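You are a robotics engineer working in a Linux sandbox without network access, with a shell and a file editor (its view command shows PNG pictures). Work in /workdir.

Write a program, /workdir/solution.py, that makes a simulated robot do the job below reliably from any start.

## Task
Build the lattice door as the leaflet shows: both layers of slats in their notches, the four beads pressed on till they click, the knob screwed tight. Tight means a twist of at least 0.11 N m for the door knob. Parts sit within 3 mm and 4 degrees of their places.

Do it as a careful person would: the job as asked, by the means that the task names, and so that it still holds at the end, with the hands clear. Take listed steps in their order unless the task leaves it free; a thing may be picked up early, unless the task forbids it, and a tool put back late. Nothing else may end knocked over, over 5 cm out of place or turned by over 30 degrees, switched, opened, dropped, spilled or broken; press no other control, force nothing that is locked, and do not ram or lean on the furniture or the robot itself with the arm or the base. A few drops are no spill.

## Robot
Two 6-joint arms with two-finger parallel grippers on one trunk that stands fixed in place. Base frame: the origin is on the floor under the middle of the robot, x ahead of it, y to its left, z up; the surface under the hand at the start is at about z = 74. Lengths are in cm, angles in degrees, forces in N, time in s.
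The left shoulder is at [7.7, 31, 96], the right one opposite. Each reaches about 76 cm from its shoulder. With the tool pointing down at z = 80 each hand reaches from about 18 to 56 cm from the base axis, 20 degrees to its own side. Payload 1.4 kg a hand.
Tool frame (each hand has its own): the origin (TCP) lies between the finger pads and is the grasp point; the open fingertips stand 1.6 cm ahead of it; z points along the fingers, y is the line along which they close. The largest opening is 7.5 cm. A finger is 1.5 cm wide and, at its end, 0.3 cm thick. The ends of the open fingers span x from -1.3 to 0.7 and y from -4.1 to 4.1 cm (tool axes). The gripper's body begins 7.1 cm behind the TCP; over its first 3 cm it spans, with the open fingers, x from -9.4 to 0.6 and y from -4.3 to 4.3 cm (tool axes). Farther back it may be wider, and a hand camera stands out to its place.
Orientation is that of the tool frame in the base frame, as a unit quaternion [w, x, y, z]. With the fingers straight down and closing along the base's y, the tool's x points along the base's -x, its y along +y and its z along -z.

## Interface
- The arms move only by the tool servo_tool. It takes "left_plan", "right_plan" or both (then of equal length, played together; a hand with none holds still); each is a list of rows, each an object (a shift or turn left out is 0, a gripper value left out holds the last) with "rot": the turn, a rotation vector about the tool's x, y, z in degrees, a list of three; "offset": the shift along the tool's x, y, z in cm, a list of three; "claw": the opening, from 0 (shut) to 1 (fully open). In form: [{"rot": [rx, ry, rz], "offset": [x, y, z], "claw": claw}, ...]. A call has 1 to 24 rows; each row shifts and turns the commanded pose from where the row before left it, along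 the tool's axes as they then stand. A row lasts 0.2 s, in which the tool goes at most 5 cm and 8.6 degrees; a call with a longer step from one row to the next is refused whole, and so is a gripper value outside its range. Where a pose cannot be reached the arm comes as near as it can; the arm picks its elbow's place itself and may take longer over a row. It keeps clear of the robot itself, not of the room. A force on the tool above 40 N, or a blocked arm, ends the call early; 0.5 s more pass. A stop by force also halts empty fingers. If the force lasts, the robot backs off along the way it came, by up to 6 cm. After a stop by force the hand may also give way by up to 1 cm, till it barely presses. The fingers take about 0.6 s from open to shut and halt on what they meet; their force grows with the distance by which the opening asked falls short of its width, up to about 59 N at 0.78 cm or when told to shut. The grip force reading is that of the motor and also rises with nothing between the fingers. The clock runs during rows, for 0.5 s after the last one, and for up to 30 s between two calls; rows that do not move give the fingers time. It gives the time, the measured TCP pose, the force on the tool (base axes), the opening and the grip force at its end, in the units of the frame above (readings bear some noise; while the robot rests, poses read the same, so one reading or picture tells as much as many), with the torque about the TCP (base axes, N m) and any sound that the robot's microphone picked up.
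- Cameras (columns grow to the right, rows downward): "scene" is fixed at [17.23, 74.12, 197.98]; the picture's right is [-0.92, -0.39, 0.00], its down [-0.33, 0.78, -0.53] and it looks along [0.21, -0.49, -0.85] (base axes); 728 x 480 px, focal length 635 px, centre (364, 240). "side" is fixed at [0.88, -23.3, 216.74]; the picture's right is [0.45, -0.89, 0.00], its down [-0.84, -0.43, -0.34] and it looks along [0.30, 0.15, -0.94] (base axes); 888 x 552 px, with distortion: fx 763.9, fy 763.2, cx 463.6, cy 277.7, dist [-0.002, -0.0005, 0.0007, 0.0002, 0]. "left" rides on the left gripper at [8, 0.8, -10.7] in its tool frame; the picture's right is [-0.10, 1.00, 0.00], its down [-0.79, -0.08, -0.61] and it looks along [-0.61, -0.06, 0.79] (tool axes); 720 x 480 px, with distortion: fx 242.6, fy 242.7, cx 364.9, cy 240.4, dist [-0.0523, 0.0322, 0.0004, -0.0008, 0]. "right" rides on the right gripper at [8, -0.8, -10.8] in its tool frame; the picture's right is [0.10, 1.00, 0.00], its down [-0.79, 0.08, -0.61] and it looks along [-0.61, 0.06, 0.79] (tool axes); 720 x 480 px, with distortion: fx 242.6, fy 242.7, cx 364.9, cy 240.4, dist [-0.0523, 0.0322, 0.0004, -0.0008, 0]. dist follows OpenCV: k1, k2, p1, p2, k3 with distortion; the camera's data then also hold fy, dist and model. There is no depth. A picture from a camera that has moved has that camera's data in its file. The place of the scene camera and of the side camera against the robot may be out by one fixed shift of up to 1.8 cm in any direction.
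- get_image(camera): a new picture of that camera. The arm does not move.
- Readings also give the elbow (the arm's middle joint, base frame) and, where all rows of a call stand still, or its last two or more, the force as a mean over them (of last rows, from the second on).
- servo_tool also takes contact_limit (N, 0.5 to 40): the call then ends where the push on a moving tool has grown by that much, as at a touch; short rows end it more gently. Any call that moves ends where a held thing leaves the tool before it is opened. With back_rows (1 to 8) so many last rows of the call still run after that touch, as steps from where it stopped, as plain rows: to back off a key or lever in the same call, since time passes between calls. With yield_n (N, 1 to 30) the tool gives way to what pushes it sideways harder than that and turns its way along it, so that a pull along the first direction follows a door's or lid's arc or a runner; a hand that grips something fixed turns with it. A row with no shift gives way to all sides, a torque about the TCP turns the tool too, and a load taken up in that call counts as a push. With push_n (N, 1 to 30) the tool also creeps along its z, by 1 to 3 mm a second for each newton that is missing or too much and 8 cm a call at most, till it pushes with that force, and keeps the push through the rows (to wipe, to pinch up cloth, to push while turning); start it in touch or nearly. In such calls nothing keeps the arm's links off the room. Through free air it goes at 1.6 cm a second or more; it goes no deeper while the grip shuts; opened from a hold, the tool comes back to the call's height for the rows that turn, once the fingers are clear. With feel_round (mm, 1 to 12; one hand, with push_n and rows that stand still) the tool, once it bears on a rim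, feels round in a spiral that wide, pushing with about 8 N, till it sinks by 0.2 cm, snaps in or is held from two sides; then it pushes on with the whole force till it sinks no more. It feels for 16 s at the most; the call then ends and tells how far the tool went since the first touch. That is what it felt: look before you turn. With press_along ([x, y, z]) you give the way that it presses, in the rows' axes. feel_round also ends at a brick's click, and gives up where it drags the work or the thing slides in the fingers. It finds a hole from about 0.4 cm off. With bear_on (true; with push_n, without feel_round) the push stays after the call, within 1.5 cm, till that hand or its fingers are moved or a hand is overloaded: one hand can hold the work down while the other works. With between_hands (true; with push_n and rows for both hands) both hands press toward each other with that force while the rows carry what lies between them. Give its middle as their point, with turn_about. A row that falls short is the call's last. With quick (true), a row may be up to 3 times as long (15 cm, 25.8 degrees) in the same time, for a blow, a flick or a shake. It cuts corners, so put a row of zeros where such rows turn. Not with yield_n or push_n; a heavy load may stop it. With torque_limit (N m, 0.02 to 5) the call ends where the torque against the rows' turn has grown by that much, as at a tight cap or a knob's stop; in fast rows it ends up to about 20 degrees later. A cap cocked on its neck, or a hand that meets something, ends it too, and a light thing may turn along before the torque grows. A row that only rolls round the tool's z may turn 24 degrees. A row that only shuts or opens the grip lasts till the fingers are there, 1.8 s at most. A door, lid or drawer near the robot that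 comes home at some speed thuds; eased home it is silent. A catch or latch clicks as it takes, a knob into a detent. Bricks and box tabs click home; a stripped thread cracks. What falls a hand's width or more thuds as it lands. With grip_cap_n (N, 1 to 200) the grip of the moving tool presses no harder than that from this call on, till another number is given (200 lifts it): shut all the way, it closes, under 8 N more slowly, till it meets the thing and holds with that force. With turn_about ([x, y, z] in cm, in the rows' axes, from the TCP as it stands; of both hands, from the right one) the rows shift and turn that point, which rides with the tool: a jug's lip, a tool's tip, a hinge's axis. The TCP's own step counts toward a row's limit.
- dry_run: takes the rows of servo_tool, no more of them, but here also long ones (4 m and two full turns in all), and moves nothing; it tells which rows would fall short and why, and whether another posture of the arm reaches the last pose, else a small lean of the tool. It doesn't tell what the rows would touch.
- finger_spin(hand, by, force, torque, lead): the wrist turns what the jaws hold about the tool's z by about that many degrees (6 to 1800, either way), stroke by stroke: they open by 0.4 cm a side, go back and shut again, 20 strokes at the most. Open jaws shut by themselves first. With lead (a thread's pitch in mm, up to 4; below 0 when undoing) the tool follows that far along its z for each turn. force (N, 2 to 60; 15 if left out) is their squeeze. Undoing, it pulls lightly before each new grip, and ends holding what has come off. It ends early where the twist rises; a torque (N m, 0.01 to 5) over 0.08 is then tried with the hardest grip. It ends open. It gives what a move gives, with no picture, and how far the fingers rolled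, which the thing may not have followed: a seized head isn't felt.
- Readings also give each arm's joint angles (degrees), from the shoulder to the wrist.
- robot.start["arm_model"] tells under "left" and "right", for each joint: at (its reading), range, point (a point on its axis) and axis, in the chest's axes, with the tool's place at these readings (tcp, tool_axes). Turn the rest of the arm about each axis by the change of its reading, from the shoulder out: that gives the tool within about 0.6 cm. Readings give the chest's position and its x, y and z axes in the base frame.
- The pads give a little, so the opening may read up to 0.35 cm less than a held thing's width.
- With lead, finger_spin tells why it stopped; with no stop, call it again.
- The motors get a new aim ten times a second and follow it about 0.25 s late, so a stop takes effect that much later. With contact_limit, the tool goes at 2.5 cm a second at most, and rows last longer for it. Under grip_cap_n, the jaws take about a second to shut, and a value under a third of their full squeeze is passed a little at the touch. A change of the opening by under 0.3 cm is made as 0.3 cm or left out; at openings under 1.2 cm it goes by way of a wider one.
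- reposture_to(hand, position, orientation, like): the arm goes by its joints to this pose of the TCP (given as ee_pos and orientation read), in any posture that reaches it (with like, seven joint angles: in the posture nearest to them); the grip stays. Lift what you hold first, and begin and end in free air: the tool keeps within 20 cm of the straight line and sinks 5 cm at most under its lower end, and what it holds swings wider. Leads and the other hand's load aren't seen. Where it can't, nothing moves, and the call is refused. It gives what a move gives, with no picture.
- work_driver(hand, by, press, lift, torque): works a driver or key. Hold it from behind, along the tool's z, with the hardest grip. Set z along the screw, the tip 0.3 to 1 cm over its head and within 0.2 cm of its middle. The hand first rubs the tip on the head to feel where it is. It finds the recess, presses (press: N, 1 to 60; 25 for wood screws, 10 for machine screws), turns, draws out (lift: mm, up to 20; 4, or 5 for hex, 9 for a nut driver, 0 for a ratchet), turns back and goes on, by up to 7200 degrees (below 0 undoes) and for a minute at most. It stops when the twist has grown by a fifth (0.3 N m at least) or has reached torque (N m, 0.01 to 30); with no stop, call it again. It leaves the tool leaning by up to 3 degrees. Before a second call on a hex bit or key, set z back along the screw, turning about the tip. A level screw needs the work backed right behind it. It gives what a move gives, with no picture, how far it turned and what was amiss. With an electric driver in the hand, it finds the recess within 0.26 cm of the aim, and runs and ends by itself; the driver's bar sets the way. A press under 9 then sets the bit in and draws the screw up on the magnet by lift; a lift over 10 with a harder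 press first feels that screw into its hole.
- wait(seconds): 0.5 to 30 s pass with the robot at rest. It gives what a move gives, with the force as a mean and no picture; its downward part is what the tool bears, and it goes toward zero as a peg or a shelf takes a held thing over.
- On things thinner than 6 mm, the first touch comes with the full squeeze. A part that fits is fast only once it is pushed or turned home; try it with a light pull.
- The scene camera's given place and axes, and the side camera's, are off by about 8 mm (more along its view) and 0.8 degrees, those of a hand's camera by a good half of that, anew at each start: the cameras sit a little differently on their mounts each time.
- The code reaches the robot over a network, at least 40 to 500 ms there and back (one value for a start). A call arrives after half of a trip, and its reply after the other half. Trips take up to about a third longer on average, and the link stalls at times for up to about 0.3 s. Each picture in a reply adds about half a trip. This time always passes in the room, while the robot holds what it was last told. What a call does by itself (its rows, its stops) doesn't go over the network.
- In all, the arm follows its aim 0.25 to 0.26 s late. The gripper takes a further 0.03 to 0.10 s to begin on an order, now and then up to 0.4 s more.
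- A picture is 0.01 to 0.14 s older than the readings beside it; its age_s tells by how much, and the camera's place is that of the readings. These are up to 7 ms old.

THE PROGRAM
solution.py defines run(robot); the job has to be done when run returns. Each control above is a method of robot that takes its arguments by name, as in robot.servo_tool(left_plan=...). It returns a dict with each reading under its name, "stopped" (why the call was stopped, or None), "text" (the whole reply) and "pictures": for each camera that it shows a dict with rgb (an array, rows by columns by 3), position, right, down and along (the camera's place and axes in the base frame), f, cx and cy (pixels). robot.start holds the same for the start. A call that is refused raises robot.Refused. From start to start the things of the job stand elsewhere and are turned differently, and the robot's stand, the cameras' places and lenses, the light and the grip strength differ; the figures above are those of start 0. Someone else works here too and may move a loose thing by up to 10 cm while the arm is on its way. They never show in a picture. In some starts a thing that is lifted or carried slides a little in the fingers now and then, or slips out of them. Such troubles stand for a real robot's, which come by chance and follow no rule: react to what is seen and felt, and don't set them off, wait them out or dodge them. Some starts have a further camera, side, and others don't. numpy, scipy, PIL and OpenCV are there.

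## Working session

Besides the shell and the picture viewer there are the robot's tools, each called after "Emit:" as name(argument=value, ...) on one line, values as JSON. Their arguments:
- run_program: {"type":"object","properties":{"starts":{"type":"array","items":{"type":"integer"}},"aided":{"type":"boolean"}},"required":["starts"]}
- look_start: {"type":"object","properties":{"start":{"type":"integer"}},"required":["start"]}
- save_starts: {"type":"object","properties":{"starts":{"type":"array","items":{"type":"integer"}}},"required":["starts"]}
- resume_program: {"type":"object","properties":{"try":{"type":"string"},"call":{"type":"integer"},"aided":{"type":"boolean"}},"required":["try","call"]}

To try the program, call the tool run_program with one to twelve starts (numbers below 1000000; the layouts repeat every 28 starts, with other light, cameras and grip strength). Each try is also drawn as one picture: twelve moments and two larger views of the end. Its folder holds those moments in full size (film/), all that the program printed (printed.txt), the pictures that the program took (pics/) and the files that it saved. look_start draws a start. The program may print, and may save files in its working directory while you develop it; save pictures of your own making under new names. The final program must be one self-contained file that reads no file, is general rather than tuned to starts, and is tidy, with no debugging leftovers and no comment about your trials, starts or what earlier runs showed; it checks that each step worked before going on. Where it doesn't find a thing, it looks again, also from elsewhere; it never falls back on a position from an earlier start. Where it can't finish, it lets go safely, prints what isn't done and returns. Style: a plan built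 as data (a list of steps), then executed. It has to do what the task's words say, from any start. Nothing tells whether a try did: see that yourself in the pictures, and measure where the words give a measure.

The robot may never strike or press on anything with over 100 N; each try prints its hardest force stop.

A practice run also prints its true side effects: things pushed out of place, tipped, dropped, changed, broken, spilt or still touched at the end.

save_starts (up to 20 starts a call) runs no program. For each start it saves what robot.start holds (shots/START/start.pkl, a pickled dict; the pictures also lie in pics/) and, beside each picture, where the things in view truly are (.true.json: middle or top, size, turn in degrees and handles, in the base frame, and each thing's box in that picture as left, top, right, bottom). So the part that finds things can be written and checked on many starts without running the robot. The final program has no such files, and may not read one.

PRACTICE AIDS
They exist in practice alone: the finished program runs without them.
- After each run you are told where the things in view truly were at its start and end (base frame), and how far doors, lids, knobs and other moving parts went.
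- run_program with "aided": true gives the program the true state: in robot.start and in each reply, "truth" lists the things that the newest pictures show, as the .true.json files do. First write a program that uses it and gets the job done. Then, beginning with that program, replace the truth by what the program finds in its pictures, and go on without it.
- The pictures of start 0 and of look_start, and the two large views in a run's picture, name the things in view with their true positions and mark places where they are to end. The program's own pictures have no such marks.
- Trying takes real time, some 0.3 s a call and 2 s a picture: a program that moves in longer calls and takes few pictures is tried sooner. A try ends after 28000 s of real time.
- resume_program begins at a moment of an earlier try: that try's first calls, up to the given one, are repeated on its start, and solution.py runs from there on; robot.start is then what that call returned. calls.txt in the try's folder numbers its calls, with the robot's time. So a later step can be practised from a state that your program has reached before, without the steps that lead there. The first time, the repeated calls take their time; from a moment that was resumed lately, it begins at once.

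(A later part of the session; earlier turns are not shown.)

```bash
cd /workdir; python3 tools/final.py; cat tools/final.py; sed -n 1,420p final_solution.py
```

```text
1868 lines; longest 155
import re,glob
s=''
for f in sorted(glob.glob('/workdir/src/p[0-8]*.py')):
    s+=open(f).read().strip('\n')+'\n\n\n'
out=[]
for l in s.split('\n'):
    if re.match(r'\s*(trace|keep|truth|test_drop|checkpoint)\(',l):continue
    if re.match(r'\s*if .*: trace\(',l):continue
    if re.match(r'\s*(first = resume|if index < first)',l):continue
    out.append(l.replace('Counted(robot)','robot'))
s=re.sub(r'\n{4,}','\n\n\n','\n'.join(out)).rstrip('\n')+'\n'
assert not re.search(r'trace|truth|Counted|resume|checkpoint|test_drop|pickle|open\(',s),re.findall(r'.*(?:trace|truth|Counted|resume|checkpoint|test_drop|pickle|open\().*',s)
compile(s,'solution.py','exec')
open('/workdir/final_solution.py','w').write(s)
print(len(s.split('\n')),'lines; longest',max(map(len,s.split('\n'))))
"""Builds the lattice door: two layers of slats, four beads and the knob.

The hand cameras do the measuring. The door frame serves as the target that
calibrates both arms, and every part is fitted by its edges on the table, in the
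fingers and in its place. Lengths are in cm, angles in degrees, poses 4 x 4.
"""
import re
from collections import namedtuple
from functools import cached_property, partial
from itertools import islice

import cv2
import numpy as np
from numpy.linalg import inv, norm
from scipy.optimize import least_squares, linear_sum_assignment, minimize
from scipy.spatial.transform import Rotation

TABLE = 74.0


class Trouble(Exception):
    """A step did not work out."""


# ---------------------------------------------------------------- poses

def pose(shift=(0, 0, 0), turn=(0, 0, 0)):
    """The pose with this shift and rotation vector; both may be stacks."""
    shift, turn = np.broadcast_arrays(np.array(shift, float), np.array(turn, float))
    result = np.zeros(shift.shape[:-1] + (4, 4))
    turns = Rotation.from_rotvec(np.radians(turn.reshape(-1, 3)))
    result[..., :3, :3] = turns.as_matrix().reshape(shift.shape + (3,))
    result[..., :3, 3] = shift
    result[..., 3, 3] = 1
    return result


def vec(x, y, z):
    return np.stack(np.broadcast_arrays(x, y, z), -1).astype(float)


def flat(x, y, z, yaw):
    return pose(vec(x, y, z), vec(0, 0, yaw))


def raised(poses, height):
    return pose((0, 0, height)) @ poses


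def nudge(six):
    return pose(six[..., :3], six[..., 3:])


def twist(m):
    """Shift and rotation vector of a pose, the inverse of nudge."""
    turn = Rotation.from_matrix(m[..., :3, :3]).as_rotvec()
    return np.concatenate([m[..., :3, 3], np.degrees(turn)], -1)


def apply(m, points):
    shift = m[:3, 3] if m.ndim == 2 else m[..., None, :3, 3]
    return np.asarray(points, float) @ np.swapaxes(m[..., :3, :3], -1, -2) + shift


def yaw_of(m):
    return np.degrees(np.arctan2(m[..., 1, 0], m[..., 0, 0]))


def wrap(angle, period=360):
    return (angle + period / 2) % period - period / 2


def unit(v):
    return v / norm(v, axis=-1, keepdims=True)


def grid(*axes):
    """Every combination of the axes' values, one flat array an axis."""
    return [a.ravel() for a in np.meshgrid(*axes, indexing="ij")]


DOWN = pose(turn=(0, 180, 0))


def hand_pose(x, y, z, yaw, lean=0, bank=0):
    """Fingers down; at yaw 0, lean points them toward +x and bank toward +y."""
    return flat(x, y, z, yaw) @ pose(turn=vec(bank, 0, 0)) @ pose(turn=vec(0, 180 - np.array(lean), 0))


# ---------------------------------------------------------------- kinematics

UPPER_ARM, FOREARM, WRIST, ELBOW_BEND = 26.40, 25.23, 7.4, 13.78
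WRIST_TO_TCP = np.array([4.42, 0, 16.63])
# The upper front corner of the plate that carries the shoulders.
PLATE = np.array([15.4, 43.5, 83.5])
JOINT_LOW = np.array([-148, -88, 2, -88, 2, -118])
JOINT_HIGH = np.array([173, 118, 175, 88, 178, 118])


def shoulder(side):
    """The first joint's place; side is 1 for the left arm and -1 for the right."""
    return np.array([6.0, 30.0 * side, 96.0])


def forward(side, q):
    links = [((0, 0, 0), (0, 0, -side), 0), ((2, 0, 0), (0, 1, 0), 0),
             ((0, 0, UPPER_ARM), (0, 1, 0), -ELBOW_BEND), ((0, 0, FOREARM), (0, 1, 0), ELBOW_BEND),
             ((0, 0, WRIST), (-side, 0, 0), -90), ((0, 0, 0), (0, 0, -side), 0)]
    m = pose(shoulder(side))
    for i, (offset, axis, zero) in enumerate(links):
        m = m @ pose(offset, (q[..., i, None] + zero) * np.array(axis))
    return m @ pose(WRIST_TO_TCP)


def inverse(side, m):
    """The joint angles for tool poses, and how far the arm could still stretch."""
    along = m[..., :3, 2]
    wrist = m[..., :3, 3] - m[..., :3, :3] @ WRIST_TO_TCP - shoulder(side)
    azimuth = np.arctan2(wrist[..., 1], wrist[..., 0])
    out, across = vec(np.cos(azimuth), np.sin(azimuth), 0), vec(-np.sin(azimuth), np.cos(azimuth), 0)
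    swing = np.arcsin(np.clip((along * across).sum(-1), -1, 1))
    pitch = np.arctan2((along * out).sum(-1), along[..., 2]) % (2 * np.pi)
    r = norm(wrist[..., :2], axis=-1) - 2 - WRIST * np.sin(pitch)
    h = wrist[..., 2] - WRIST * np.cos(pitch)
    span = np.hypot(r, h)
    bend = np.arccos(np.clip((span ** 2 - UPPER_ARM ** 2 - FOREARM ** 2) / (2 * UPPER_ARM * FOREARM), -1, 1))
    lift = np.arctan2(r, h) - np.arctan2(FOREARM * np.sin(bend), UPPER_ARM + FOREARM * np.cos(bend))
    hinge = unit(np.cross(along, across))
    roll = np.arctan2((m[..., :3, 1] * hinge).sum(-1), (m[..., :3, 1] * np.cross(hinge, along)).sum(-1))
    q = np.stack([-side * azimuth, lift, bend, pitch - lift - bend, side * swing, -side * roll], -1)
    return np.degrees(q) + [0, 0, ELBOW_BEND, -ELBOW_BEND, 90, 0], UPPER_ARM + FOREARM - span


# ---------------------------------------------------------------- arms

MAX_OPENING = 7.5
TIP = 1.6
# A finger's outline in tool axes: z, thickness, and x of its back edge.
FINGER = np.array([(1.2, 0.37, -0.92), (0.2, 0.53, -1.81), (-0.2, 0.59, -2.06), (-0.8, 0.70, -2.43),
                   (-1.2, 0.81, -2.68), (-3.2, 1.64, -3.93), (-5.2, 2.5, -5.2)])
FINGER_FRONT = 0.55
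MOUNT = {"left": pose((7.98, 0.78, -10.72), (-28.46, -31.35, 91.77)),
         "right": pose((7.98, -0.78, -10.80), (-30.55, -27.72, 81.09))}
# The calibration: six joint zeros, the camera's mount, two wrist sags, the shoulder's two tilts and its shift.
USUAL_ERRORS = np.array([0.1, 0.9, 0.15, 0.2] + [0.0] * 8 + [0.7, 0.5, 0.0, -1.0, 0.17, 0.0, 0.09])
ERROR_SPREAD = np.array([0.5, 0.3, 0.3] + [2.2] * 3 + [0.4] * 6 + [0.2] * 2 + [0.25] * 2 + [0.15] * 3)
# The joints at which the fingertips are where they are read, whatever the joints' zeros.
HOME = inverse(1, hand_pose(38, 30, 90, 0))[0]
# N cm for each degree by which a joint trails its aim.
STIFFNESS = np.array([135] * 3 + [16.5] * 3)


class Arm:
    """One arm. Its goals and its tool are true poses; its aim is what the motors are told."""

    def __init__(self, robot, name, sounds):
        self.robot, self.name, self.sounds = robot, name, sounds
        self.side = 1 if name == "left" else -1
        self.errors = USUAL_ERRORS
        self.held = None
        self.caution = 0.0
        self.read(robot.start)
        self.aim, self.aim_doubt = self.reading, 0.0

    def read(self, reply):
        self.reply = reply
        w, x, y, z = reply[self.name + "_orientation"]
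        self.reading = pose(reply[self.name + "_ee_pos"], np.degrees(Rotation.from_quat([x, y, z, w]).as_rotvec()))
        self.q = inverse(self.side, self.reading)[0]
        self.width = reply[self.name + "_width"]
        self.sounds += re.findall("snap|click|pop", " ".join(re.findall("heard.*", reply["text"])))

    def joint_errors(self, q, errors):
        result = np.zeros(q.shape) + errors[:6]
        result[..., 3] += errors[12] * np.sin(np.radians(q[..., 1:4].sum(-1)))
        result[..., 4] += errors[13] * np.cos(np.radians(q[..., 4]))
        return result

    def footing(self, errors):
        usual, actual = forward(self.side, HOME + [USUAL_ERRORS[:6], errors[:6]])[:, :3, 3]
        return pose(shoulder(self.side) + errors[16:] + usual - actual, (*errors[14:16], 0)) @ pose(-shoulder(self.side))

    def tool_at(self, q, errors=None):
        errors = self.errors if errors is None else errors
        return self.footing(errors) @ forward(self.side, q + self.joint_errors(q, errors))

    def joints_for(self, goals):
        """The joints' readings at these true poses, and how far the arm could still stretch."""
        q, slack = inverse(self.side, inv(self.footing(self.errors)) @ goals)
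        return q - self.joint_errors(q - self.joint_errors(q, self.errors), self.errors), slack

    def mount(self, errors=None):
        return nudge((self.errors if errors is None else errors)[6:12]) @ MOUNT[self.name]

    @property
    def tool(self):
        return self.tool_at(self.q)

    @property
    def goal(self):
        return self.tool_at(inverse(self.side, self.aim)[0])

    def bearing(self, goal, points, forces):
        """The goal to aim at so that the soft arm, held up at this one, pushes with these forces at these points."""
        q, step = self.joints_for(goal)[0], 0.01
        moves = apply(self.tool_at(q + step * np.eye(6)) @ inv(self.tool_at(q)), points) - points
        return self.tool_at(q + (moves * forces).sum((1, 2)) / np.radians(step) / STIFFNESS)

    def steps(self, goals, speed):
        """Rows that lead through the goals, in hundredths as the robot takes them, each with the aim that it ends at."""
        aim, steps = self.aim, []
        for goal in goals:
            end = forward(self.side, self.joints_for(goal)[0])
            change = twist(inv(aim) @ end)
            count = int(max(norm(change[:3]) / speed, norm(change[3:]) / min(8, 2 + 2 * speed))) + 1
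            turn = (change[3:] / count).round(2)
            for left in range(count, 0, -1):
                offset = ((inv(aim) @ end)[:3, 3] / left).round(2)
                aim = aim @ pose(offset, turn)
                steps.append(({"offset": offset.tolist(), "rot": turn.tolist()}, aim))
        return steps

    def follow(self, goals, speed=3.5, rest=1, opening=None, **options):
        """Moves through the goals at speed cm a row. Returns why it stopped early, or None."""
        steps = self.steps(goals, speed)
        steps += [({"offset": [0, 0, 0]}, steps[-1][1] if steps else self.aim)] * rest
        claw = {} if opening is None else {"claw": float(np.clip(opening / MAX_OPENING, 0, 1))}
        for first in range(0, len(steps), 24):
            part = steps[first:first + 24]
            reply = self.robot.servo_tool(**{self.name + "_plan": [dict(row, **claw) for row, _ in part]}, **options)
            self.read(reply)
            self.aim = part[-1][1]
            if reply["stopped"] or "out of reach" in reply["text"]:
                self.lose_aim()
                return reply["stopped"] or "the arm fell short"
        return None

    def move(self, goals, **options):
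        reason = self.follow(goals, **options)
        if reason:
            self.caution += 0.5 * ("out of reach" in self.reply["text"])
            raise Trouble(reason)

    def grip(self, opening):
        self.follow([], opening=opening)

    def lose_aim(self):
        """Notes that the robot itself has changed the aim."""
        self.aim, self.aim_doubt = self.reading, 1.0

    def recover_aim(self):
        """In free air, draws a doubtful aim toward the reading, less each time."""
        lag = twist(inv(self.aim) @ self.reading)
        if norm(lag[:3]) > 1:
            self.aim_doubt = 1.0
        self.aim = self.aim @ nudge(self.aim_doubt * lag)
        self.aim_doubt = max(0.6 * self.aim_doubt, min(self.aim_doubt, 0.15))


# ---------------------------------------------------------------- pictures

Fit = namedtuple("Fit", "pose score points matched")


def finger_edges(opening):
    z = np.arange(1.2, -3.3, -0.2)
    thick, back = (np.interp(-z, -FINGER[:, 0], FINGER[:, i]) for i in (1, 2))
    lines = [line * [1, side, 1] for side in (1, -1)
             for line in (vec(FINGER_FRONT, opening / 2 + thick, z), vec(back, opening / 2, z),
                          vec(np.linspace(-0.4, 0.25, 5), opening / 2, TIP))]
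    return np.vstack(lines), unit(np.vstack([np.gradient(line, axis=0) for line in lines]))


def corners(size, bottom=0.0):
    """The corners of a box that stands on its origin."""
    length, width, height = size
    return vec(*grid([-length / 2, length / 2], [-width / 2, width / 2], [bottom, height]))


class View:
    """A picture of a hand camera, with the arm's joints at that moment."""

    def __init__(self, arm):
        picture = arm.robot.get_image(camera=arm.name)["pictures"][arm.name]
        self.arm, self.q, self.opening = arm, arm.q, arm.width
        self.rgb = picture["rgb"]
        self.focal = np.array([picture["f"], picture.get("fy", picture["f"])])
        self.centre = np.array([picture["cx"], picture["cy"]])
        self.dist = picture.get("dist", np.zeros(5))

    @property
    def tool(self):
        return self.arm.tool_at(self.q)

    @property
    def camera(self):
        return self.tool @ self.arm.mount()

    def project(self, points):
        """Pixels of points given in the camera's axes."""
        x, y = (points[..., i] / np.maximum(points[..., 2], 0.5) for i in (0, 1))
        k1, k2, p1, p2, k3 = self.dist
        r = x * x + y * y
        gain = 1 + r * (k1 + r * (k2 + r * k3))
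        ideal = np.stack([x * gain + 2 * p1 * x * y + p2 * (r + 2 * x * x),
                          y * gain + 2 * p2 * x * y + p1 * (r + 2 * y * y)], -1)
        return ideal * self.focal + self.centre

    def mask(self, solids, margin=4):
        """The pixels that these convex solids cover, each given by points in the base frame."""
        covered = np.zeros(self.rgb.shape[:2], np.uint8)
        to_camera, share = inv(self.camera), np.linspace(0, 1, 25)[:, None, None, None]
        for solid in solids:
            points = apply(to_camera, solid)
            points = (share * points[:, None] + (1 - share) * points[None]).reshape(-1, 3)
            points = points[points[:, 2] > 0.4 * norm(points, axis=1)]
            if len(points):
                cv2.fillConvexPoly(covered, cv2.convexHull(self.project(points).round().astype(np.int32)), 1)
        return cv2.dilate(covered, np.ones((2 * margin + 1,) * 2)) > 0

    def body_mask(self, margin=4):
        body = vec(*grid([-9.4, 1.2], [-4.6, 4.6], [-6.6, -14]))
        knuckles = vec(*grid([-6, 0.9], np.array([-1, 1]) * (self.opening / 2 + 2.7), [-5.2, -7.5]))
        return self.mask([apply(self.tool, solid) for solid in (body, knuckles)], margin)

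    def gripper_mask(self, margin=4):
        outline = np.vstack([(TIP, 0.35, -0.6), FINGER])
        finger = np.array([(x, self.opening / 2 + y, z) for z, thick, back in outline
                           for x in (back, FINGER_FRONT) for y in (0, thick)])
        halves = [part * [1, side, 1] for side in (1, -1) for part in (finger[:20], finger[16:])]
        return self.mask([apply(self.tool, solid) for solid in halves], margin) | self.body_mask(margin)

    def in_sight(self, points, hidden):
        """Pixels of points in the camera's axes, and which of them the picture shows."""
        pixels = self.project(points)
        height, width = hidden.shape
        seen = (points[..., 2] > 1) & (pixels > 3).all(-1) & (pixels < (width - 4, height - 4)).all(-1)
        column, row = pixels[seen].astype(int).T
        seen[seen] = ~hidden[row, column]
        return pixels, seen

    def shows(self, points):
        return self.in_sight(apply(inv(self.camera), points), self.gripper_mask())[1].all()

    def sample(self, image, pixels):
        pixels = pixels.astype(np.float32)
        return cv2.remap(image, pixels[..., 0], pixels[..., 1], cv2.INTER_LINEAR, borderMode=cv2.BORDER_REPLICATE)

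    def nearest_edges(self, tone, pixels, along, radius):
        """For each pixel, the offset and the contrast of the likeliest edge across its line."""
        across = along[:, ::-1] * [-1, 1]
        offsets = np.arange(-radius - 1, radius + 1.01, 0.5)
        line = pixels[:, None] + across[:, None] * offsets[:, None]
        profile = sum(self.sample(tone, line + step * along[:, None]) for step in (-1, 0, 1)) / 3
        slope, offsets = profile[:, :-2] - profile[:, 2:], offsets[2:-2]
        slope = norm(slope, axis=2) if tone.ndim == 3 else np.maximum(slope, 0)
        before, middle, after = slope[:, :-2], slope[:, 1:-1], slope[:, 2:]
        merit = middle * (middle >= before) * (middle >= after) * np.exp(-0.5 * (offsets / radius) ** 2)
        best = np.arange(len(pixels)), merit.argmax(1)
        bend = np.minimum(before[best] - 2 * middle[best] + after[best], -1e-6)
        offset = offsets[best[1]] + np.clip(0.25 * (before[best] - after[best]) / bend, -0.5, 0.5)
        return across, offset, middle[best] * (merit[best] > 4)

    def fit(self, edges, guess, spread, radii, hidden, by_colour=False, pivot=(0, 0, 0)):
        """The pose near the guess at which a model's edges lie on the picture's.

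        edges(eye) gives points and directions in the model's axes; spread is the trust in
        the guess along these axes and about them at the pivot, radii the search widths in pixels.
        With by_colour only edges count that have wood on their left and the table on their right.
        """
        tone = 80 * np.clip(self.colours[..., 0], 0.05, 0.55) if by_colour else self.tone
        start, back, change = inv(self.camera) @ guess @ pose(pivot), inv(pose(pivot)), np.zeros(6)
        prior = 1 / np.array(spread, float) ** 2
        for radius in radii:
            model = start @ nudge(change) @ back
            points, directions = edges(inv(model)[:3, 3])
            pixels, seen = self.in_sight(apply(model, points), hidden)
            points, directions, pixels = points[seen], directions[seen], pixels[seen]
            if len(points) < 12:
                return Fit(guess, 0.0, points, np.zeros(len(points), bool))
            along = unit(self.project(apply(model, points + 0.01 * directions)) - pixels)
            across, offset, contrast = self.nearest_edges(tone, pixels, along, radius)
            trust = np.minimum(contrast / 12, 1) ** 2 * min(1, 60 / len(points)) / 0.3 ** 2
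            for _ in range(5):
                trials = start @ nudge(change + np.vstack([np.zeros(6), 0.001 * np.eye(6)])) @ back
                misses = ((self.project(apply(trials, points)) - pixels) * across).sum(-1) - offset
                miss, slopes = misses[0], (misses[1:] - misses[0]) / 0.001
                weighted = slopes * trust / (1 + (miss / (radius / 5 + 0.1)) ** 2)
                change -= np.linalg.solve(weighted @ slopes.T + np.diag(prior), weighted @ miss + prior * change)
        matched = (contrast > 0) & (abs(miss) < 0.4 * radii[-1])
        return Fit(self.camera @ start @ nudge(change) @ back, matched.mean(), points, matched)

    @cached_property
    def tone(self):
        return cv2.GaussianBlur((255 * (np.arange(256, dtype=np.float32) / 255) ** 1.3)[self.rgb], (0, 0), 0.6)

    @cached_property
    def colours(self):
        """Redness, brightness and paleness of each pixel against the table's, all as logarithms."""
        red, green, blue = cv2.split(np.log(cv2.GaussianBlur(self.rgb.astype(np.float32), (0, 0), 0.8) + 4))
        colours = np.dstack([red - green, red, green - blue - 4 * (red - green)])
        plane = vec(*grid(np.arange(22, 76, 0.7), np.arange(-83, 84, 0.7), TABLE))
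        pixels, seen = self.in_sight(apply(inv(self.camera), plane), self.gripper_mask(12))
        if not seen.any():
            raise Trouble("the table is not in the picture")
        seen &= abs(plane[:, 1]) <= max(55, np.percentile(abs(plane[seen, 1]), 40))
        column, row = pixels[seen].astype(int).T
        found = colours[row, column]
        greenest = found[:, 0] < np.percentile(found[:, 0], 15) + 0.12
        return colours - np.median(found[greenest], axis=0)


# ---------------------------------------------------------------- the door and its parts
# The door's axes: the origin on the table under the window's middle, x toward the hinges.

Kind = namedtuple("Kind", "name size")
LONG_SLAT, MEDIUM_SLAT, SHORT_SLAT = SLATS = [
    Kind(name + " slat", (length, 1.8, 0.9)) for name, length in (("long", 28.6), ("medium", 20.6), ("short", 12.6))]
LONG_BEAD, SHORT_BEAD = BEADS = [Kind("long bead", (22.4, 2.4, 1.0)), Kind("short bead", (17.5, 2.4, 1.0))]
KNOB, LYING_KNOB = KNOBS = [Kind("knob", (2.45, 2.45, 3.3)), Kind("lying knob", (3.3, 2.45, 2.45))]
```

```bash
cd /workdir; sed -n 420,900p final_solution.py
```

```text
KNOB, LYING_KNOB = KNOBS = [Kind("knob", (2.45, 2.45, 3.3)), Kind("lying knob", (3.3, 2.45, 2.45))]
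BARS = SLATS + BEADS
# The knob's foot, neck and head as heights and radii, and its axes within those of the lying knob.
KNOB_PROFILE = [[(0, 1.03), (1.06, 1.03)], [(1.06, 0.67), (1.41, 0.67)], [(1.41, 0.67), (1.95, 1.21), (2.81, 1.21), (3.3, 0.57)]]
LYING = pose((0.8, 0, 1.225), (0, 84, 0)) @ pose((0, 0, -2.45))

FRAME_SIZE, WINDOW, FRAME_TOP, PIN_TOP = 28.0, 18.0, 2.6, 3.5
NOTCH_PLAY, SLAT_PITCH, BEAD_OFFSET, PIN_OFFSET, HOLE_RADIUS = 0.07, 4.0, 10.0, 7.1, 0.35
STUD = np.array([-12.8, 0, PIN_TOP])
FRAME_BOX = corners((FRAME_SIZE, FRAME_SIZE, FRAME_TOP))


class Place:
    """Where a part belongs in the door (x along it, y away from the door's middle, the origin
    on its underside), and how far from its middle the fingers may hold it there."""

    def __init__(self, name, kind, where, leeway):
        self.name, self.kind, self.pose, self.leeway = name, kind, where, leeway


def slat_layer(name, yaw, floor):
    return [Place(f"{name} {SLATS[abs(row)].name}", SLATS[abs(row)],
                  flat(0, 0, floor, yaw + 180 * (row < 0)) @ pose((0, SLAT_PITCH * abs(row), 0)),
                  SLATS[abs(row)].size[0] / 2 - 5.5) for row in (0, 1, -1, 2, -2)]


def bead_pair(kind, yaw):
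    return [Place(kind.name, kind, flat(0, 0, FRAME_TOP, yaw + turn) @ pose((0, BEAD_OFFSET, 0)), 5.0) for turn in (0, 180)]


LOWER_SLATS, UPPER_SLATS = slat_layer("lower", 45, 0.8), slat_layer("upper", 135, 1.7)
LONG_BEADS, SHORT_BEADS = bead_pair(LONG_BEAD, 0), bead_pair(SHORT_BEAD, 90)
KNOB_PLACE = Place("knob", KNOB, flat(*STUD[:2], FRAME_TOP, 0), 1.0)
PLACES = LOWER_SLATS + UPPER_SLATS + LONG_BEADS + SHORT_BEADS + [KNOB_PLACE]


def rim(length, width, step=0.3):
    """Points round a rectangle, with the rim's direction and its outward normal at each."""
    points, directions = [], []
    ends = vec(np.array([1, 1, -1, -1, 1]) * length / 2, np.array([-1, 1, 1, -1, -1]) * width / 2, 0)
    for a, b in zip(ends, ends[1:]):
        count = int(np.clip(norm(b - a) / step, 10, 60))
        points.append(a + (b - a) * ((np.arange(count) + 0.7) / (count + 0.4))[:, None])
        directions.append(np.tile(unit(b - a), (count, 1)))
    directions = np.vstack(directions)
    return np.vstack(points), directions, np.cross(directions, (0, 0, 1))


def circle(radius, count):
    angles = np.arange(count) * 2 * np.pi / count
    return radius * vec(np.cos(angles), np.sin(angles), 0)


def bar_outline(kind, eye):
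    """The outline of a slat or bead as seen from the eye."""
    points, directions, normals = rim(*kind.size[:2], 0.2)
    return points + vec(0, 0, kind.size[2] * (((eye - points) * normals).sum(1) <= 0)), directions


def bar_top(kind, eye):
    """The rim of a bar's top and of its holes."""
    points, directions, _ = rim(*kind.size[:2], 0.2)
    for x in (PIN_OFFSET, -PIN_OFFSET) if kind in BEADS else ():
        points = np.vstack([points, circle(HOLE_RADIUS, 14) + (x, 0, 0)])
        directions = np.vstack([directions, np.cross(circle(1, 14), (0, 0, 1))])
    return points + (0, 0, kind.size[2]), directions


def bar_edges(kind, eye):
    """A bar's outline, with its holes and the top of the end that faces the eye."""
    points, directions = bar_top(kind, eye)
    at_end = abs(points[:, 0]) > kind.size[0] / 2 - 0.01
    inner = (abs(points[:, 1]) < kind.size[1] / 2 - 0.01) & (~at_end | (eye[0] / points[:, 0] > 1))
    return [np.vstack([outer, own[inner]]) for outer, own in zip(bar_outline(kind, eye), (points, directions))]


def notch_for(place):
    return place.pose, place.kind.size[0] + 2 * NOTCH_PLAY, place.kind.size[1] + 2 * NOTCH_PLAY, place.pose[2, 3]


class Door:
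    """The frame with the parts that are in it so far, as a relief of blocks: pose, length, width and height."""

    def __init__(self):
        self.pose, self.filled = None, []
        self.blocks = ([(np.eye(4), FRAME_SIZE, FRAME_SIZE, FRAME_TOP)] + [notch_for(place) for place in UPPER_SLATS + LOWER_SLATS]
                       + [(np.eye(4), WINDOW, WINDOW, 0)])
        self.steps = [self.steps_round(block) for block in self.blocks]

    @property
    def solid(self):
        return apply(self.pose, FRAME_BOX)

    def axis_toward(self, direction):
        """The direction along the frame's rails that is nearest to this one."""
        axes = (self.pose @ flat(0, 0, 0, [0, 90, 180, 270]))[:, :3, 0]
        return axes[(axes @ direction).argmax()]

    def add(self, place):
        self.filled.append(place)
        self.blocks.append((place.pose, *place.kind.size[:2], place.pose[2, 3] + place.kind.size[2]))
        self.steps = [self.steps_round(block) for block in self.blocks]

    def steps_round(self, block):
        """The relief's steps along a block's rim: feet, directions with the higher side on their
        left, heights, whether they rise from the table and whether they lie within the frame."""
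        where, length, width, _ = block
        line, along, out = rim(length, width, 0.25)
        line, along, out = apply(where, line) * [1, 1, 0], along @ where[:3, :3].T, out @ where[:3, :3].T
        sides = np.array([-0.12, -0.01, 0.01, 0.12])[:, None, None, None]
        levels = self.height(line + sides * out + np.array([-0.13, 0, 0.13])[:, None, None] * along)
        far_in, inside, outside, far_out = levels[:, 1]
        chosen = (np.ptp(levels, axis=1) == 0).all(0) & ((inside - outside) * (far_in - far_out) > 0.01)
        along *= np.sign(inside - outside)[:, None]
        high, low = np.maximum(inside, outside), np.minimum(inside, outside)
        return [a[chosen] for a in (line, along, high, low == 0, np.full(len(line), length != FRAME_SIZE))]

    def height(self, points):
        heights = np.zeros(points.shape[:-1])
        for block, length, width, top in self.blocks:
            local = abs((points[..., :2] - block[:2, 3]) @ block[:2, :2])
            heights[(local[..., 0] < length / 2) & (local[..., 1] < width / 2)] = top
        return heights

    def open_to(self, eye, points):
        """Which of these points the door does not hide from the eye."""
        rays = eye - points
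        share = np.linspace(0.02, 1, 16)[:, None] * (PIN_TOP + 0.2 - points[:, 2]) / rays[:, 2]
        way = points + share[..., None] * rays
        return (self.height(way) <= way[..., 2]).all(0)

    def edges(self, eye, outline_only=False):
        feet, directions, tops, on_table, inner = map(np.concatenate, zip(*self.steps))
        facing = ((eye - feet) * np.cross(directions, (0, 0, 1))).sum(1) > 0
        on_table &= ~(inner & bool(self.filled))
        at_foot = on_table & facing
        at_top = on_table & ~facing if outline_only else inner | ~facing
        points = np.vstack([feet[at_foot], (feet + vec(0, 0, tops))[at_top]])
        directions = np.vstack([directions[at_foot], directions[at_top]])
        seen = self.open_to(eye, points)
        return points[seen], directions[seen]

    def fit(self, view, guess, covered=()):
        """The door's pose in a picture, sought ever wider round the guess till it fits."""
        hidden = view.gripper_mask() | view.mask(covered)
        outline, fits = partial(self.edges, outline_only=True), []
        for doubt in range(3):
            start = guess
            if doubt > 1:
                start = view.fit(outline, start, [1.5] * 3 + [3] * 3, (36, 24, 16, 10), hidden, by_colour=True).pose
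            if doubt > 0:
                start = view.fit(outline, start, [0.5] * 3 + [1] * 3, (14, 9, 6), hidden).pose
            fits.append(view.fit(self.edges, start, [0.3] * 3 + [0.5] * 3, (6, 4, 3, 2), hidden))
            if fits[-1].score > 0.74 and is_door(fits[-1]):
                break
        return max(fits, key=lambda fit: fit.matched.sum())

    def search(self, view):
        """The best fit of the door anywhere in a picture, whichever way round it lies."""
        cell = 0.5
        xs, ys = np.arange(10, 90, cell), np.arange(-50, 50, cell)
        plane = vec(xs[:, None], ys[None], TABLE + FRAME_TOP / 2)
        pixels, seen = view.in_sight(apply(inv(view.camera), plane), view.gripper_mask(10))
        wood = view.sample(np.clip(view.colours[..., 0] / 0.2 - 1, -1, 1), pixels) * seen
        offsets = np.arange(-44, 45) * cell
        best = []
        for yaw in range(0, 90, 6):
            distance = abs(apply(flat(0, 0, 0, -yaw), vec(offsets[:, None], offsets[None], 0))).max(-1)
            zones = [distance < WINDOW / 2 - 0.5, distance < FRAME_SIZE / 2 + 0.5, distance < FRAME_SIZE / 2 + 2.5]
            pattern = np.select(zones, [0.18 * min(len(self.filled), 10) - 1.5, 1, -1])
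            match = cv2.filter2D(wood, -1, pattern, borderType=cv2.BORDER_CONSTANT)
            row, column = np.unravel_index(match.argmax(), match.shape)
            best.append((match.max(), xs[row], ys[column], yaw))
        _, x, y, yaw = max(best)
        return self.fit(view, flat(x, y, TABLE, yaw))

    def stud_sign(self, view, guess):
        """How much less red than the wood round it the spot is where the steel stud should be."""
        spots = np.vstack([STUD - vec(0, 0, np.linspace(0.1, 0.7, 4)), circle(1, 12) * (1, 1.6, 0) + (STUD[0], 0, FRAME_TOP)])
        pixels, seen = view.in_sight(apply(inv(view.camera) @ guess, spots), view.gripper_mask())
        redness = view.sample(view.colours[..., 0], pixels[None])[0]
        return (np.median(redness[4:]) - redness[:4].mean()) * seen.all()


def is_door(fit):
    return fit.score > 0.55 and fit.matched.sum() > 130


def locate_fingers(view):
    """Where the middle between the open fingers lies in the camera's axes, or None."""
    fit = view.fit(lambda eye: finger_edges(view.opening), view.tool, [0.5] * 6, (16, 10, 6, 3, 2), np.zeros(view.rgb.shape[:2], bool))
    return (inv(view.camera) @ fit.pose)[:3, 3] if fit.score > 0.75 else None


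def calibrate(arms, sightings, fingers, door_pose):
    """Fits the arms' errors to the door as their cameras saw it. Returns its pose and the misfits in cm.

    sightings holds (arm, joints, the door in the camera's axes), fingers (arm, the TCP in these axes).
    """
    count = len(ERROR_SPREAD)

    def misfits(x):
        door = inv(flat(x[-3], x[-2], TABLE, x[-1]))
        views, rest = [], []
        for index, arm in enumerate(arms):
            errors = x[index * count:(index + 1) * count]
            own = [(q, seen) for other, q, seen in sightings if other is arm]
            if own:
                q, seen = map(np.array, zip(*own))
                views.append(twist(door @ arm.tool_at(q, errors) @ arm.mount(errors) @ seen))
            tips = [tip for other, tip in fingers if other is arm]
            if tips:
                rest.append(apply(arm.mount(errors), np.median(tips, axis=0)) / 0.04)
            rest.append((errors - USUAL_ERRORS) / ERROR_SPREAD)
        return np.vstack(views), np.concatenate(rest)

    def residuals(x):
        views, rest = misfits(x)
        return np.concatenate([(views / ([0.09] * 3 + [0.17] * 3)).ravel(), rest])

    start = np.concatenate([arm.errors for arm in arms] + [door_pose[:2, 3], [yaw_of(door_pose)]])
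    x = least_squares(residuals, start, loss="soft_l1", f_scale=2, max_nfev=30).x
    for index, arm in enumerate(arms):
        arm.errors = x[index * count:(index + 1) * count]
    return flat(x[-3], x[-2], TABLE, x[-1]), norm(misfits(x)[0][:, :3], axis=1)


# ---------------------------------------------------------------- the table and what lies on it

CELL = 0.25
MAP_X, MAP_Y = np.arange(8, 100, CELL), np.arange(-84, 84, CELL)
MAP_POINTS = vec(MAP_X[:, None], MAP_Y[None], TABLE + 0.45)
# Wood is redder than WOOD; the slats are paler than PALE, the frame and the beads darker, the knob paler than BRASS.
WOOD, PALE, BRASS = 0.27, -1.6, -1.3


def mosaic(views, covered):
    """The colours of the table's plane from above, and where it was seen."""
    total, weight = np.zeros(MAP_POINTS.shape), np.zeros(MAP_POINTS.shape[:2])
    for view in views:
        eye = view.camera[:3, 3]
        pixels, seen = view.in_sight(apply(inv(view.camera), MAP_POINTS), view.gripper_mask(6) | view.mask(covered, 2))
        sharpness = seen * ((eye[2] - TABLE) / norm(MAP_POINTS - eye, axis=-1) ** 3) ** 2
        sharpness *= np.where(MAP_Y * view.arm.side > -10, 1, 0.1)
        total += sharpness[..., None] * view.sample(view.colours, pixels)
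        weight += sharpness
    seen = weight > 2e-10
    return total / np.maximum(weight, 1e-12)[..., None] * seen[..., None], seen


def cells(points):
    """The map's rows and columns under these points."""
    return (np.clip(((points[..., 0] - MAP_X[0]) / CELL).round().astype(int), 0, len(MAP_X) - 1),
            np.clip(((points[..., 1] - MAP_Y[0]) / CELL).round().astype(int), 0, len(MAP_Y) - 1))


def footprint(points, margin=0.0):
    """The cells under a convex solid, widened by the margin."""
    covered = np.zeros(MAP_POINTS.shape[:2], np.uint8)
    cv2.fillConvexPoly(covered, cv2.convexHull(np.stack(cells(points)[::-1], -1).astype(np.int32)), 1)
    return distance_to(covered > 0) <= margin


def distance_to(region):
    return cv2.distanceTransform((~region).astype(np.uint8), cv2.DIST_L2, 5) * CELL


def blobs(region):
    count, labels = cv2.connectedComponents(region.astype(np.uint8), connectivity=4)
    areas = np.bincount(labels.ravel()) * CELL ** 2
    return [labels == i for i in range(1, count) if areas[i] > 2]


def best_bar(evidence, kinds, centre, reach):
    """The bar that covers most of the evidence (1 for, -1 against) near the centre, with its gain."""
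    offsets = np.arange(-reach, reach, CELL)
    patch = vec(offsets[:, None], offsets[None], 0)
    best = (-np.inf,)
    for yaw in np.arange(0, 180, 1.5):
        turned = flat(*centre, TABLE, yaw)
        picture = evidence[cells(apply(turned, patch))]
        for kind in kinds:
            box = tuple(int(round(side / CELL)) for side in kind.size[1::-1])
            gains = cv2.boxFilter(picture, -1, box, normalize=False, borderType=cv2.BORDER_CONSTANT) * CELL ** 2
            row, column = np.unravel_index(gains.argmax(), gains.shape)
            if gains[row, column] > best[0]:
                half_cell = [CELL / 2 * (side % 2 == 0) for side in box[::-1]]
                middle = offsets[row] - half_cell[0], offsets[column] - half_cell[1], 0
                best = gains[row, column], Part(kind, turned @ pose(middle))
    return best


class Part:
    """A loose part: x along it, the origin on its underside."""

    def __init__(self, kind, where):
        self.kind, self.pose = kind, where

    @property
    def solid(self):
        return apply(self.pose, corners(self.kind.size))


def level(m):
    """The pose flat on the table that is nearest to this one."""
    return flat(m[0, 3], m[1, 3], TABLE, yaw_of(m))


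def locate_bar(view, kind, guess):
    """The slat or bead that lies on the table near the guess, flat or on edge, or None."""
    hidden, spread, fits = view.gripper_mask(), (1, 1, 0.01, 0.02, 0.02, 3), []
    height, width, length = sorted(kind.size)
    for shape, doubt in ((Kind(kind.name, (length, width, height)), 0), (Kind(kind.name, (length, height, width)), 0.1)):
        rough = view.fit(partial(bar_outline, shape), guess, spread, (16, 10, 6, 4), hidden, by_colour=True)
        fine = view.fit(partial(bar_edges, shape), rough.pose, spread, (3, 2), hidden)
        fits.append(((rough.score + fine.score) / 2 - doubt, Part(shape, level(fine.pose))))
    score, part = max(fits, key=lambda fit: fit[0])
    return part if score > 0.55 else None


def locate_knob(view, guess):
    """The knob, standing or lying, whose silhouette covers the brass near the guess best, or None."""
    zoom, to_camera = 2, inv(view.camera)
    corner = view.project(apply(to_camera, raised(guess, 1.3)[:3, 3])) - 50
    window = corner + np.dstack(np.meshgrid(*[np.arange(0, 100, 1 / zoom)] * 2))
    brassy = np.minimum(view.colours[..., 0] / 0.15 - 1, (view.colours[..., 2] - BRASS) / 0.4)
    brass = view.sample(np.clip(brassy, -1, 1) * ~view.gripper_mask(2), window)
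    pieces = [np.vstack([circle(radius, 24) + (0, 0, z) for z, radius in piece]) for piece in KNOB_PROFILE]

    def silhouette(kind, x):
        where = to_camera @ guess @ flat(*x[:2], 0, 30 * x[2]) @ (LYING if kind == LYING_KNOB else np.eye(4))
        covered = np.zeros(brass.shape, np.uint8)
        for piece in pieces:
            outline = (view.project(apply(where, piece)) - corner) * zoom * 16
            cv2.fillConvexPoly(covered, cv2.convexHull(outline.astype(np.int32)), 1, shift=4)
        return covered

    fits = []
    for kind, turn in [(KNOB, 0)] + [(LYING_KNOB, turn) for turn in range(0, 12, 2)]:
        simplex = np.vstack([np.zeros(3), 0.6 * np.eye(3)]) + (0, 0, turn)
        result = minimize(lambda x: -(silhouette(kind, x) * brass).sum(), simplex[0], method="Nelder-Mead",
                          options={"initial_simplex": simplex, "xatol": 0.01, "fatol": 2})
        fits.append((result.fun, kind, result.x * (1, 1, kind == LYING_KNOB)))
    _, kind, x = min(fits, key=lambda fit: fit[0])
    inside = silhouette(kind, x) > 0
    around = (cv2.dilate(inside.astype(np.uint8), np.ones((15, 15))) > 0) & ~inside
    contrast = brass[inside].sum() / (inside.sum() + 1) - brass[around].sum() / (around.sum() + 1)
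    return Part(kind, guess @ flat(*x[:2], 0, 30 * x[2])) if contrast > 1 else None


def locate(view, kind, guess):
    return locate_knob(view, guess) if kind in KNOBS else locate_bar(view, kind, guess)


def relief(door, parts):
    """How high the door and the loose parts stand over each cell."""
    heights = door.height(apply(inv(door.pose), MAP_POINTS))
    for part in parts:
        heights[footprint(part.solid)] = part.kind.size[2]
    return heights


def resting(kind, spots, heights):
    """The poses in which a bar comes to rest when it falls on the relief at these spots."""
    along = np.linspace(-0.5, 0.5, 16) * kind.size[0]
    under = cv2.dilate(heights, np.ones((5, 5)))[cells(apply(spots, vec(along, 0, 0)))]
    slopes = (under[:, None, 8:] - under[:, :8, None]) / (along[8:] - along[:8, None])
    middles = (under[:, :8, None] - slopes * along[:8, None]).reshape(len(spots), -1)
    slope = slopes.reshape(len(spots), -1)[range(len(spots)), middles.argmax(1)]
    return spots @ pose(vec(0, 0, middles.max(1)), vec(0, -np.degrees(np.arctan(slope)), 0))


def locate_fallen(views, fallen, door, parts):
    """A bar that fell near this pose, found by its edges and by wood of its colour where none is known to be, or None."""
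    kind, heights = fallen.kind, relief(door, parts)
    alike = SLATS if kind in SLATS else BEADS
    known = [part.solid for part in parts if part.kind in alike]
    known += [apply(door.pose @ place.pose, corners(place.kind.size)) for place in door.filled if place.kind in alike]
    if kind in BEADS:
        rail = corners((FRAME_SIZE, (FRAME_SIZE - WINDOW) / 2, FRAME_TOP)) + (0, (FRAME_SIZE + WINDOW) / 4, 0)
        known += list(apply(door.pose @ flat(0, 0, 0, [0, 90, 180, 270]), rail))
    evidence = []
    for view in views:
        its_colour = (view.colours[..., 0] > WOOD) & ((view.colours[..., 2] > PALE) == (kind in SLATS))
        evidence.append((view, np.where(its_colour, np.where(view.mask(known, 2), 0.1, 1), -1), view.gripper_mask()))
    top = vec(*grid(np.linspace(-0.48, 0.48, 24), [-0.4, 0, 0.4], [1])) * kind.size

    def cover(poses):
        shares = []
        for view, image, hidden in evidence:
            pixels, seen = view.in_sight(apply(inv(view.camera) @ poses, top), hidden)
            column, row = (pixels * seen[..., None]).round().astype(int).transpose(2, 0, 1)
            shares.append((image[row, column] * seen).mean(1))
        return np.mean(shares, axis=0)

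    def refined(guess):
        for view, _, hidden in evidence:
            guess = view.fit(partial(bar_top, kind), guess, (0.4, 0.3, 0.03, 0.5, 0.3, 3), (8, 5, 3), hidden).pose
        scores = [view.fit(partial(bar_top, kind), guess, (0.1, 0.06, 0.06, 1, 0.3, 0.3), (3, 2), hidden).score for view, _, hidden in evidence]
        return min(scores) + cover(guess[None])[0], guess

    x, y, yaw = grid(*[np.arange(-11, 11.1, 0.6)] * 2, np.arange(-90, 90, 3))
    poses = resting(kind, level(fallen.pose) @ flat(x, y, 0, yaw), heights)
    score, best = max(map(refined, poses[np.argsort(-cover(poses))[:60]]), key=lambda pair: pair[0])
    return Part(kind, best) if score > 0.75 else None


def opened(region, width):
    """The region without all that is narrower than the width."""
    kernel = np.ones((int(width / CELL) | 1,) * 2)
    return cv2.morphologyEx(region.astype(np.uint8), cv2.MORPH_OPEN, kernel) > 0


def find_parts(colours, seen, top):
    """The slats and beads that a mosaic shows on the table's top, and what may be the knob, the likeliest first."""
    def surrounded(solid):
        beside = footprint(solid, 1.5) & ~footprint(solid, 0.7) & seen
        return (abs(redness[beside]) < 0.2).sum() / (beside.sum() + 1)

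    redness, parts, knobs = colours[..., 0], [], []
    wood = (redness > WOOD) & top
    for blob in blobs(wood & (distance_to(opened(wood, 5.5)) > 2)):
        points = MAP_POINTS[blob]
        centre, reach = points[:, :2].mean(0), norm(np.ptp(points, axis=0)) / 2 + 3
        if reach < 6.5 and surrounded(points) > 0.6:
            knobs.append((np.maximum(redness[blob] - WOOD, 0).sum(), Part(LYING_KNOB, flat(*centre, TABLE, 0))))
        near = distance_to(blob) < 0.6
        rest = near.copy()
        while 6.5 < reach < 30 and rest.sum() * CELL ** 2 > 14:
            evidence = np.where(near, np.clip(redness / WOOD - 1, -1, rest), -1.0 * seen).astype(np.float32)
            _, part = best_bar(evidence, BARS, centre, reach)
            dark = np.median(colours[footprint(part.solid), 2]) < PALE
            evidence[(evidence > 0) & ((colours[..., 2] < -2.45 * redness) != dark)] *= 0.3
            gain, part = best_bar(evidence, BEADS if dark else SLATS, centre, reach)
            if gain < (0.72 if dark else 0.55) * np.prod(part.kind.size[:2]) or surrounded(part.solid) < 0.3:
                break
            parts.append(part)
            rest &= ~footprint(part.solid, 0.5)
    return parts + [knob for size, knob in sorted(knobs, key=lambda pair: -pair[0])[:3] if size > 3]


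class Table:
    """What a survey shows: the top, the loose parts on it and the tall things to keep off."""

    def __init__(self, views, door):
        plate = corners((2 * PLATE[0], 2 * PLATE[1], PLATE[2]), bottom=80)
        colours, seen = mosaic(views, [door.solid, plate])
        bare = seen & (abs(colours[..., 0]) < 0.13) & (colours[..., 1] < 0.45)
        wide = [blob for blob in blobs(opened(bare, 4)) if blob.sum() * CELL ** 2 > 200 and MAP_POINTS[blob][:, 0].mean() > 25]
        self.top = footprint(MAP_POINTS[np.any(wide, axis=0)])
        self.to_edge = distance_to(~self.top)
        found = [part for part in find_parts(colours, seen, self.to_edge > 0.5) if self.to_edge[cells(part.pose[:3, 3])] > 1.6]
        knobs = (locate_knob(view, part.pose) for part in found if part.kind in KNOBS
                 for view in sorted(views, key=lambda view: norm(view.camera[:3, 3] - part.pose[:3, 3])) if view.shows(part.solid))
        self.parts = [part for part in found if part.kind in BARS] + list(islice(filter(None, knobs), 1))
        known = [bare, ~self.top, footprint(door.solid, 3)] + [footprint(part.solid, 1.5) for part in self.parts]
        self.to_tall = distance_to(opened(~np.any(known, axis=0), 4))


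# ---------------------------------------------------------------- reach

CARRY = 7.0
PARK = {side: hand_pose(28, 45 * side, 95, 20 * side) for side in (1, -1)}
# Points of the hand in tool axes: those that can meet the room, with their radii ...
HAND = np.array([(-9.4, 4.3, -5.4), (-9.4, -4.3, -5.4), (0.6, 4.6, -5.4), (0.6, -4.6, -5.4), (8, 0, -10.7)])
HAND_RADII = np.array([0.05, 0.05, 0.05, 0.05, 3.0])
# ... and those that the robot keeps off its own plate, with how far.
GUARDED = np.array([(-9.2, 4.3, -2.7), (-9.2, -4.3, -2.7), (0.6, 4.6, -2.7), (0.6, -4.6, -2.7), (8, 0, -10.7), (0, 0, TIP)])
GUARDED_RADII = np.array([3.7, 3.7, 3.7, 3.7, 4.9, 3.0])


def spine(kind):
    """Points along the underside of a part."""
    return vec(np.linspace(-0.5, 0.5, 9) * kind.size[0], 0, 0)


def to_plate(points, radii=0):
    return (norm(np.maximum(abs(points) - PLATE, 0), axis=-1) - radii).min(-1)


def lifting(solid):
```

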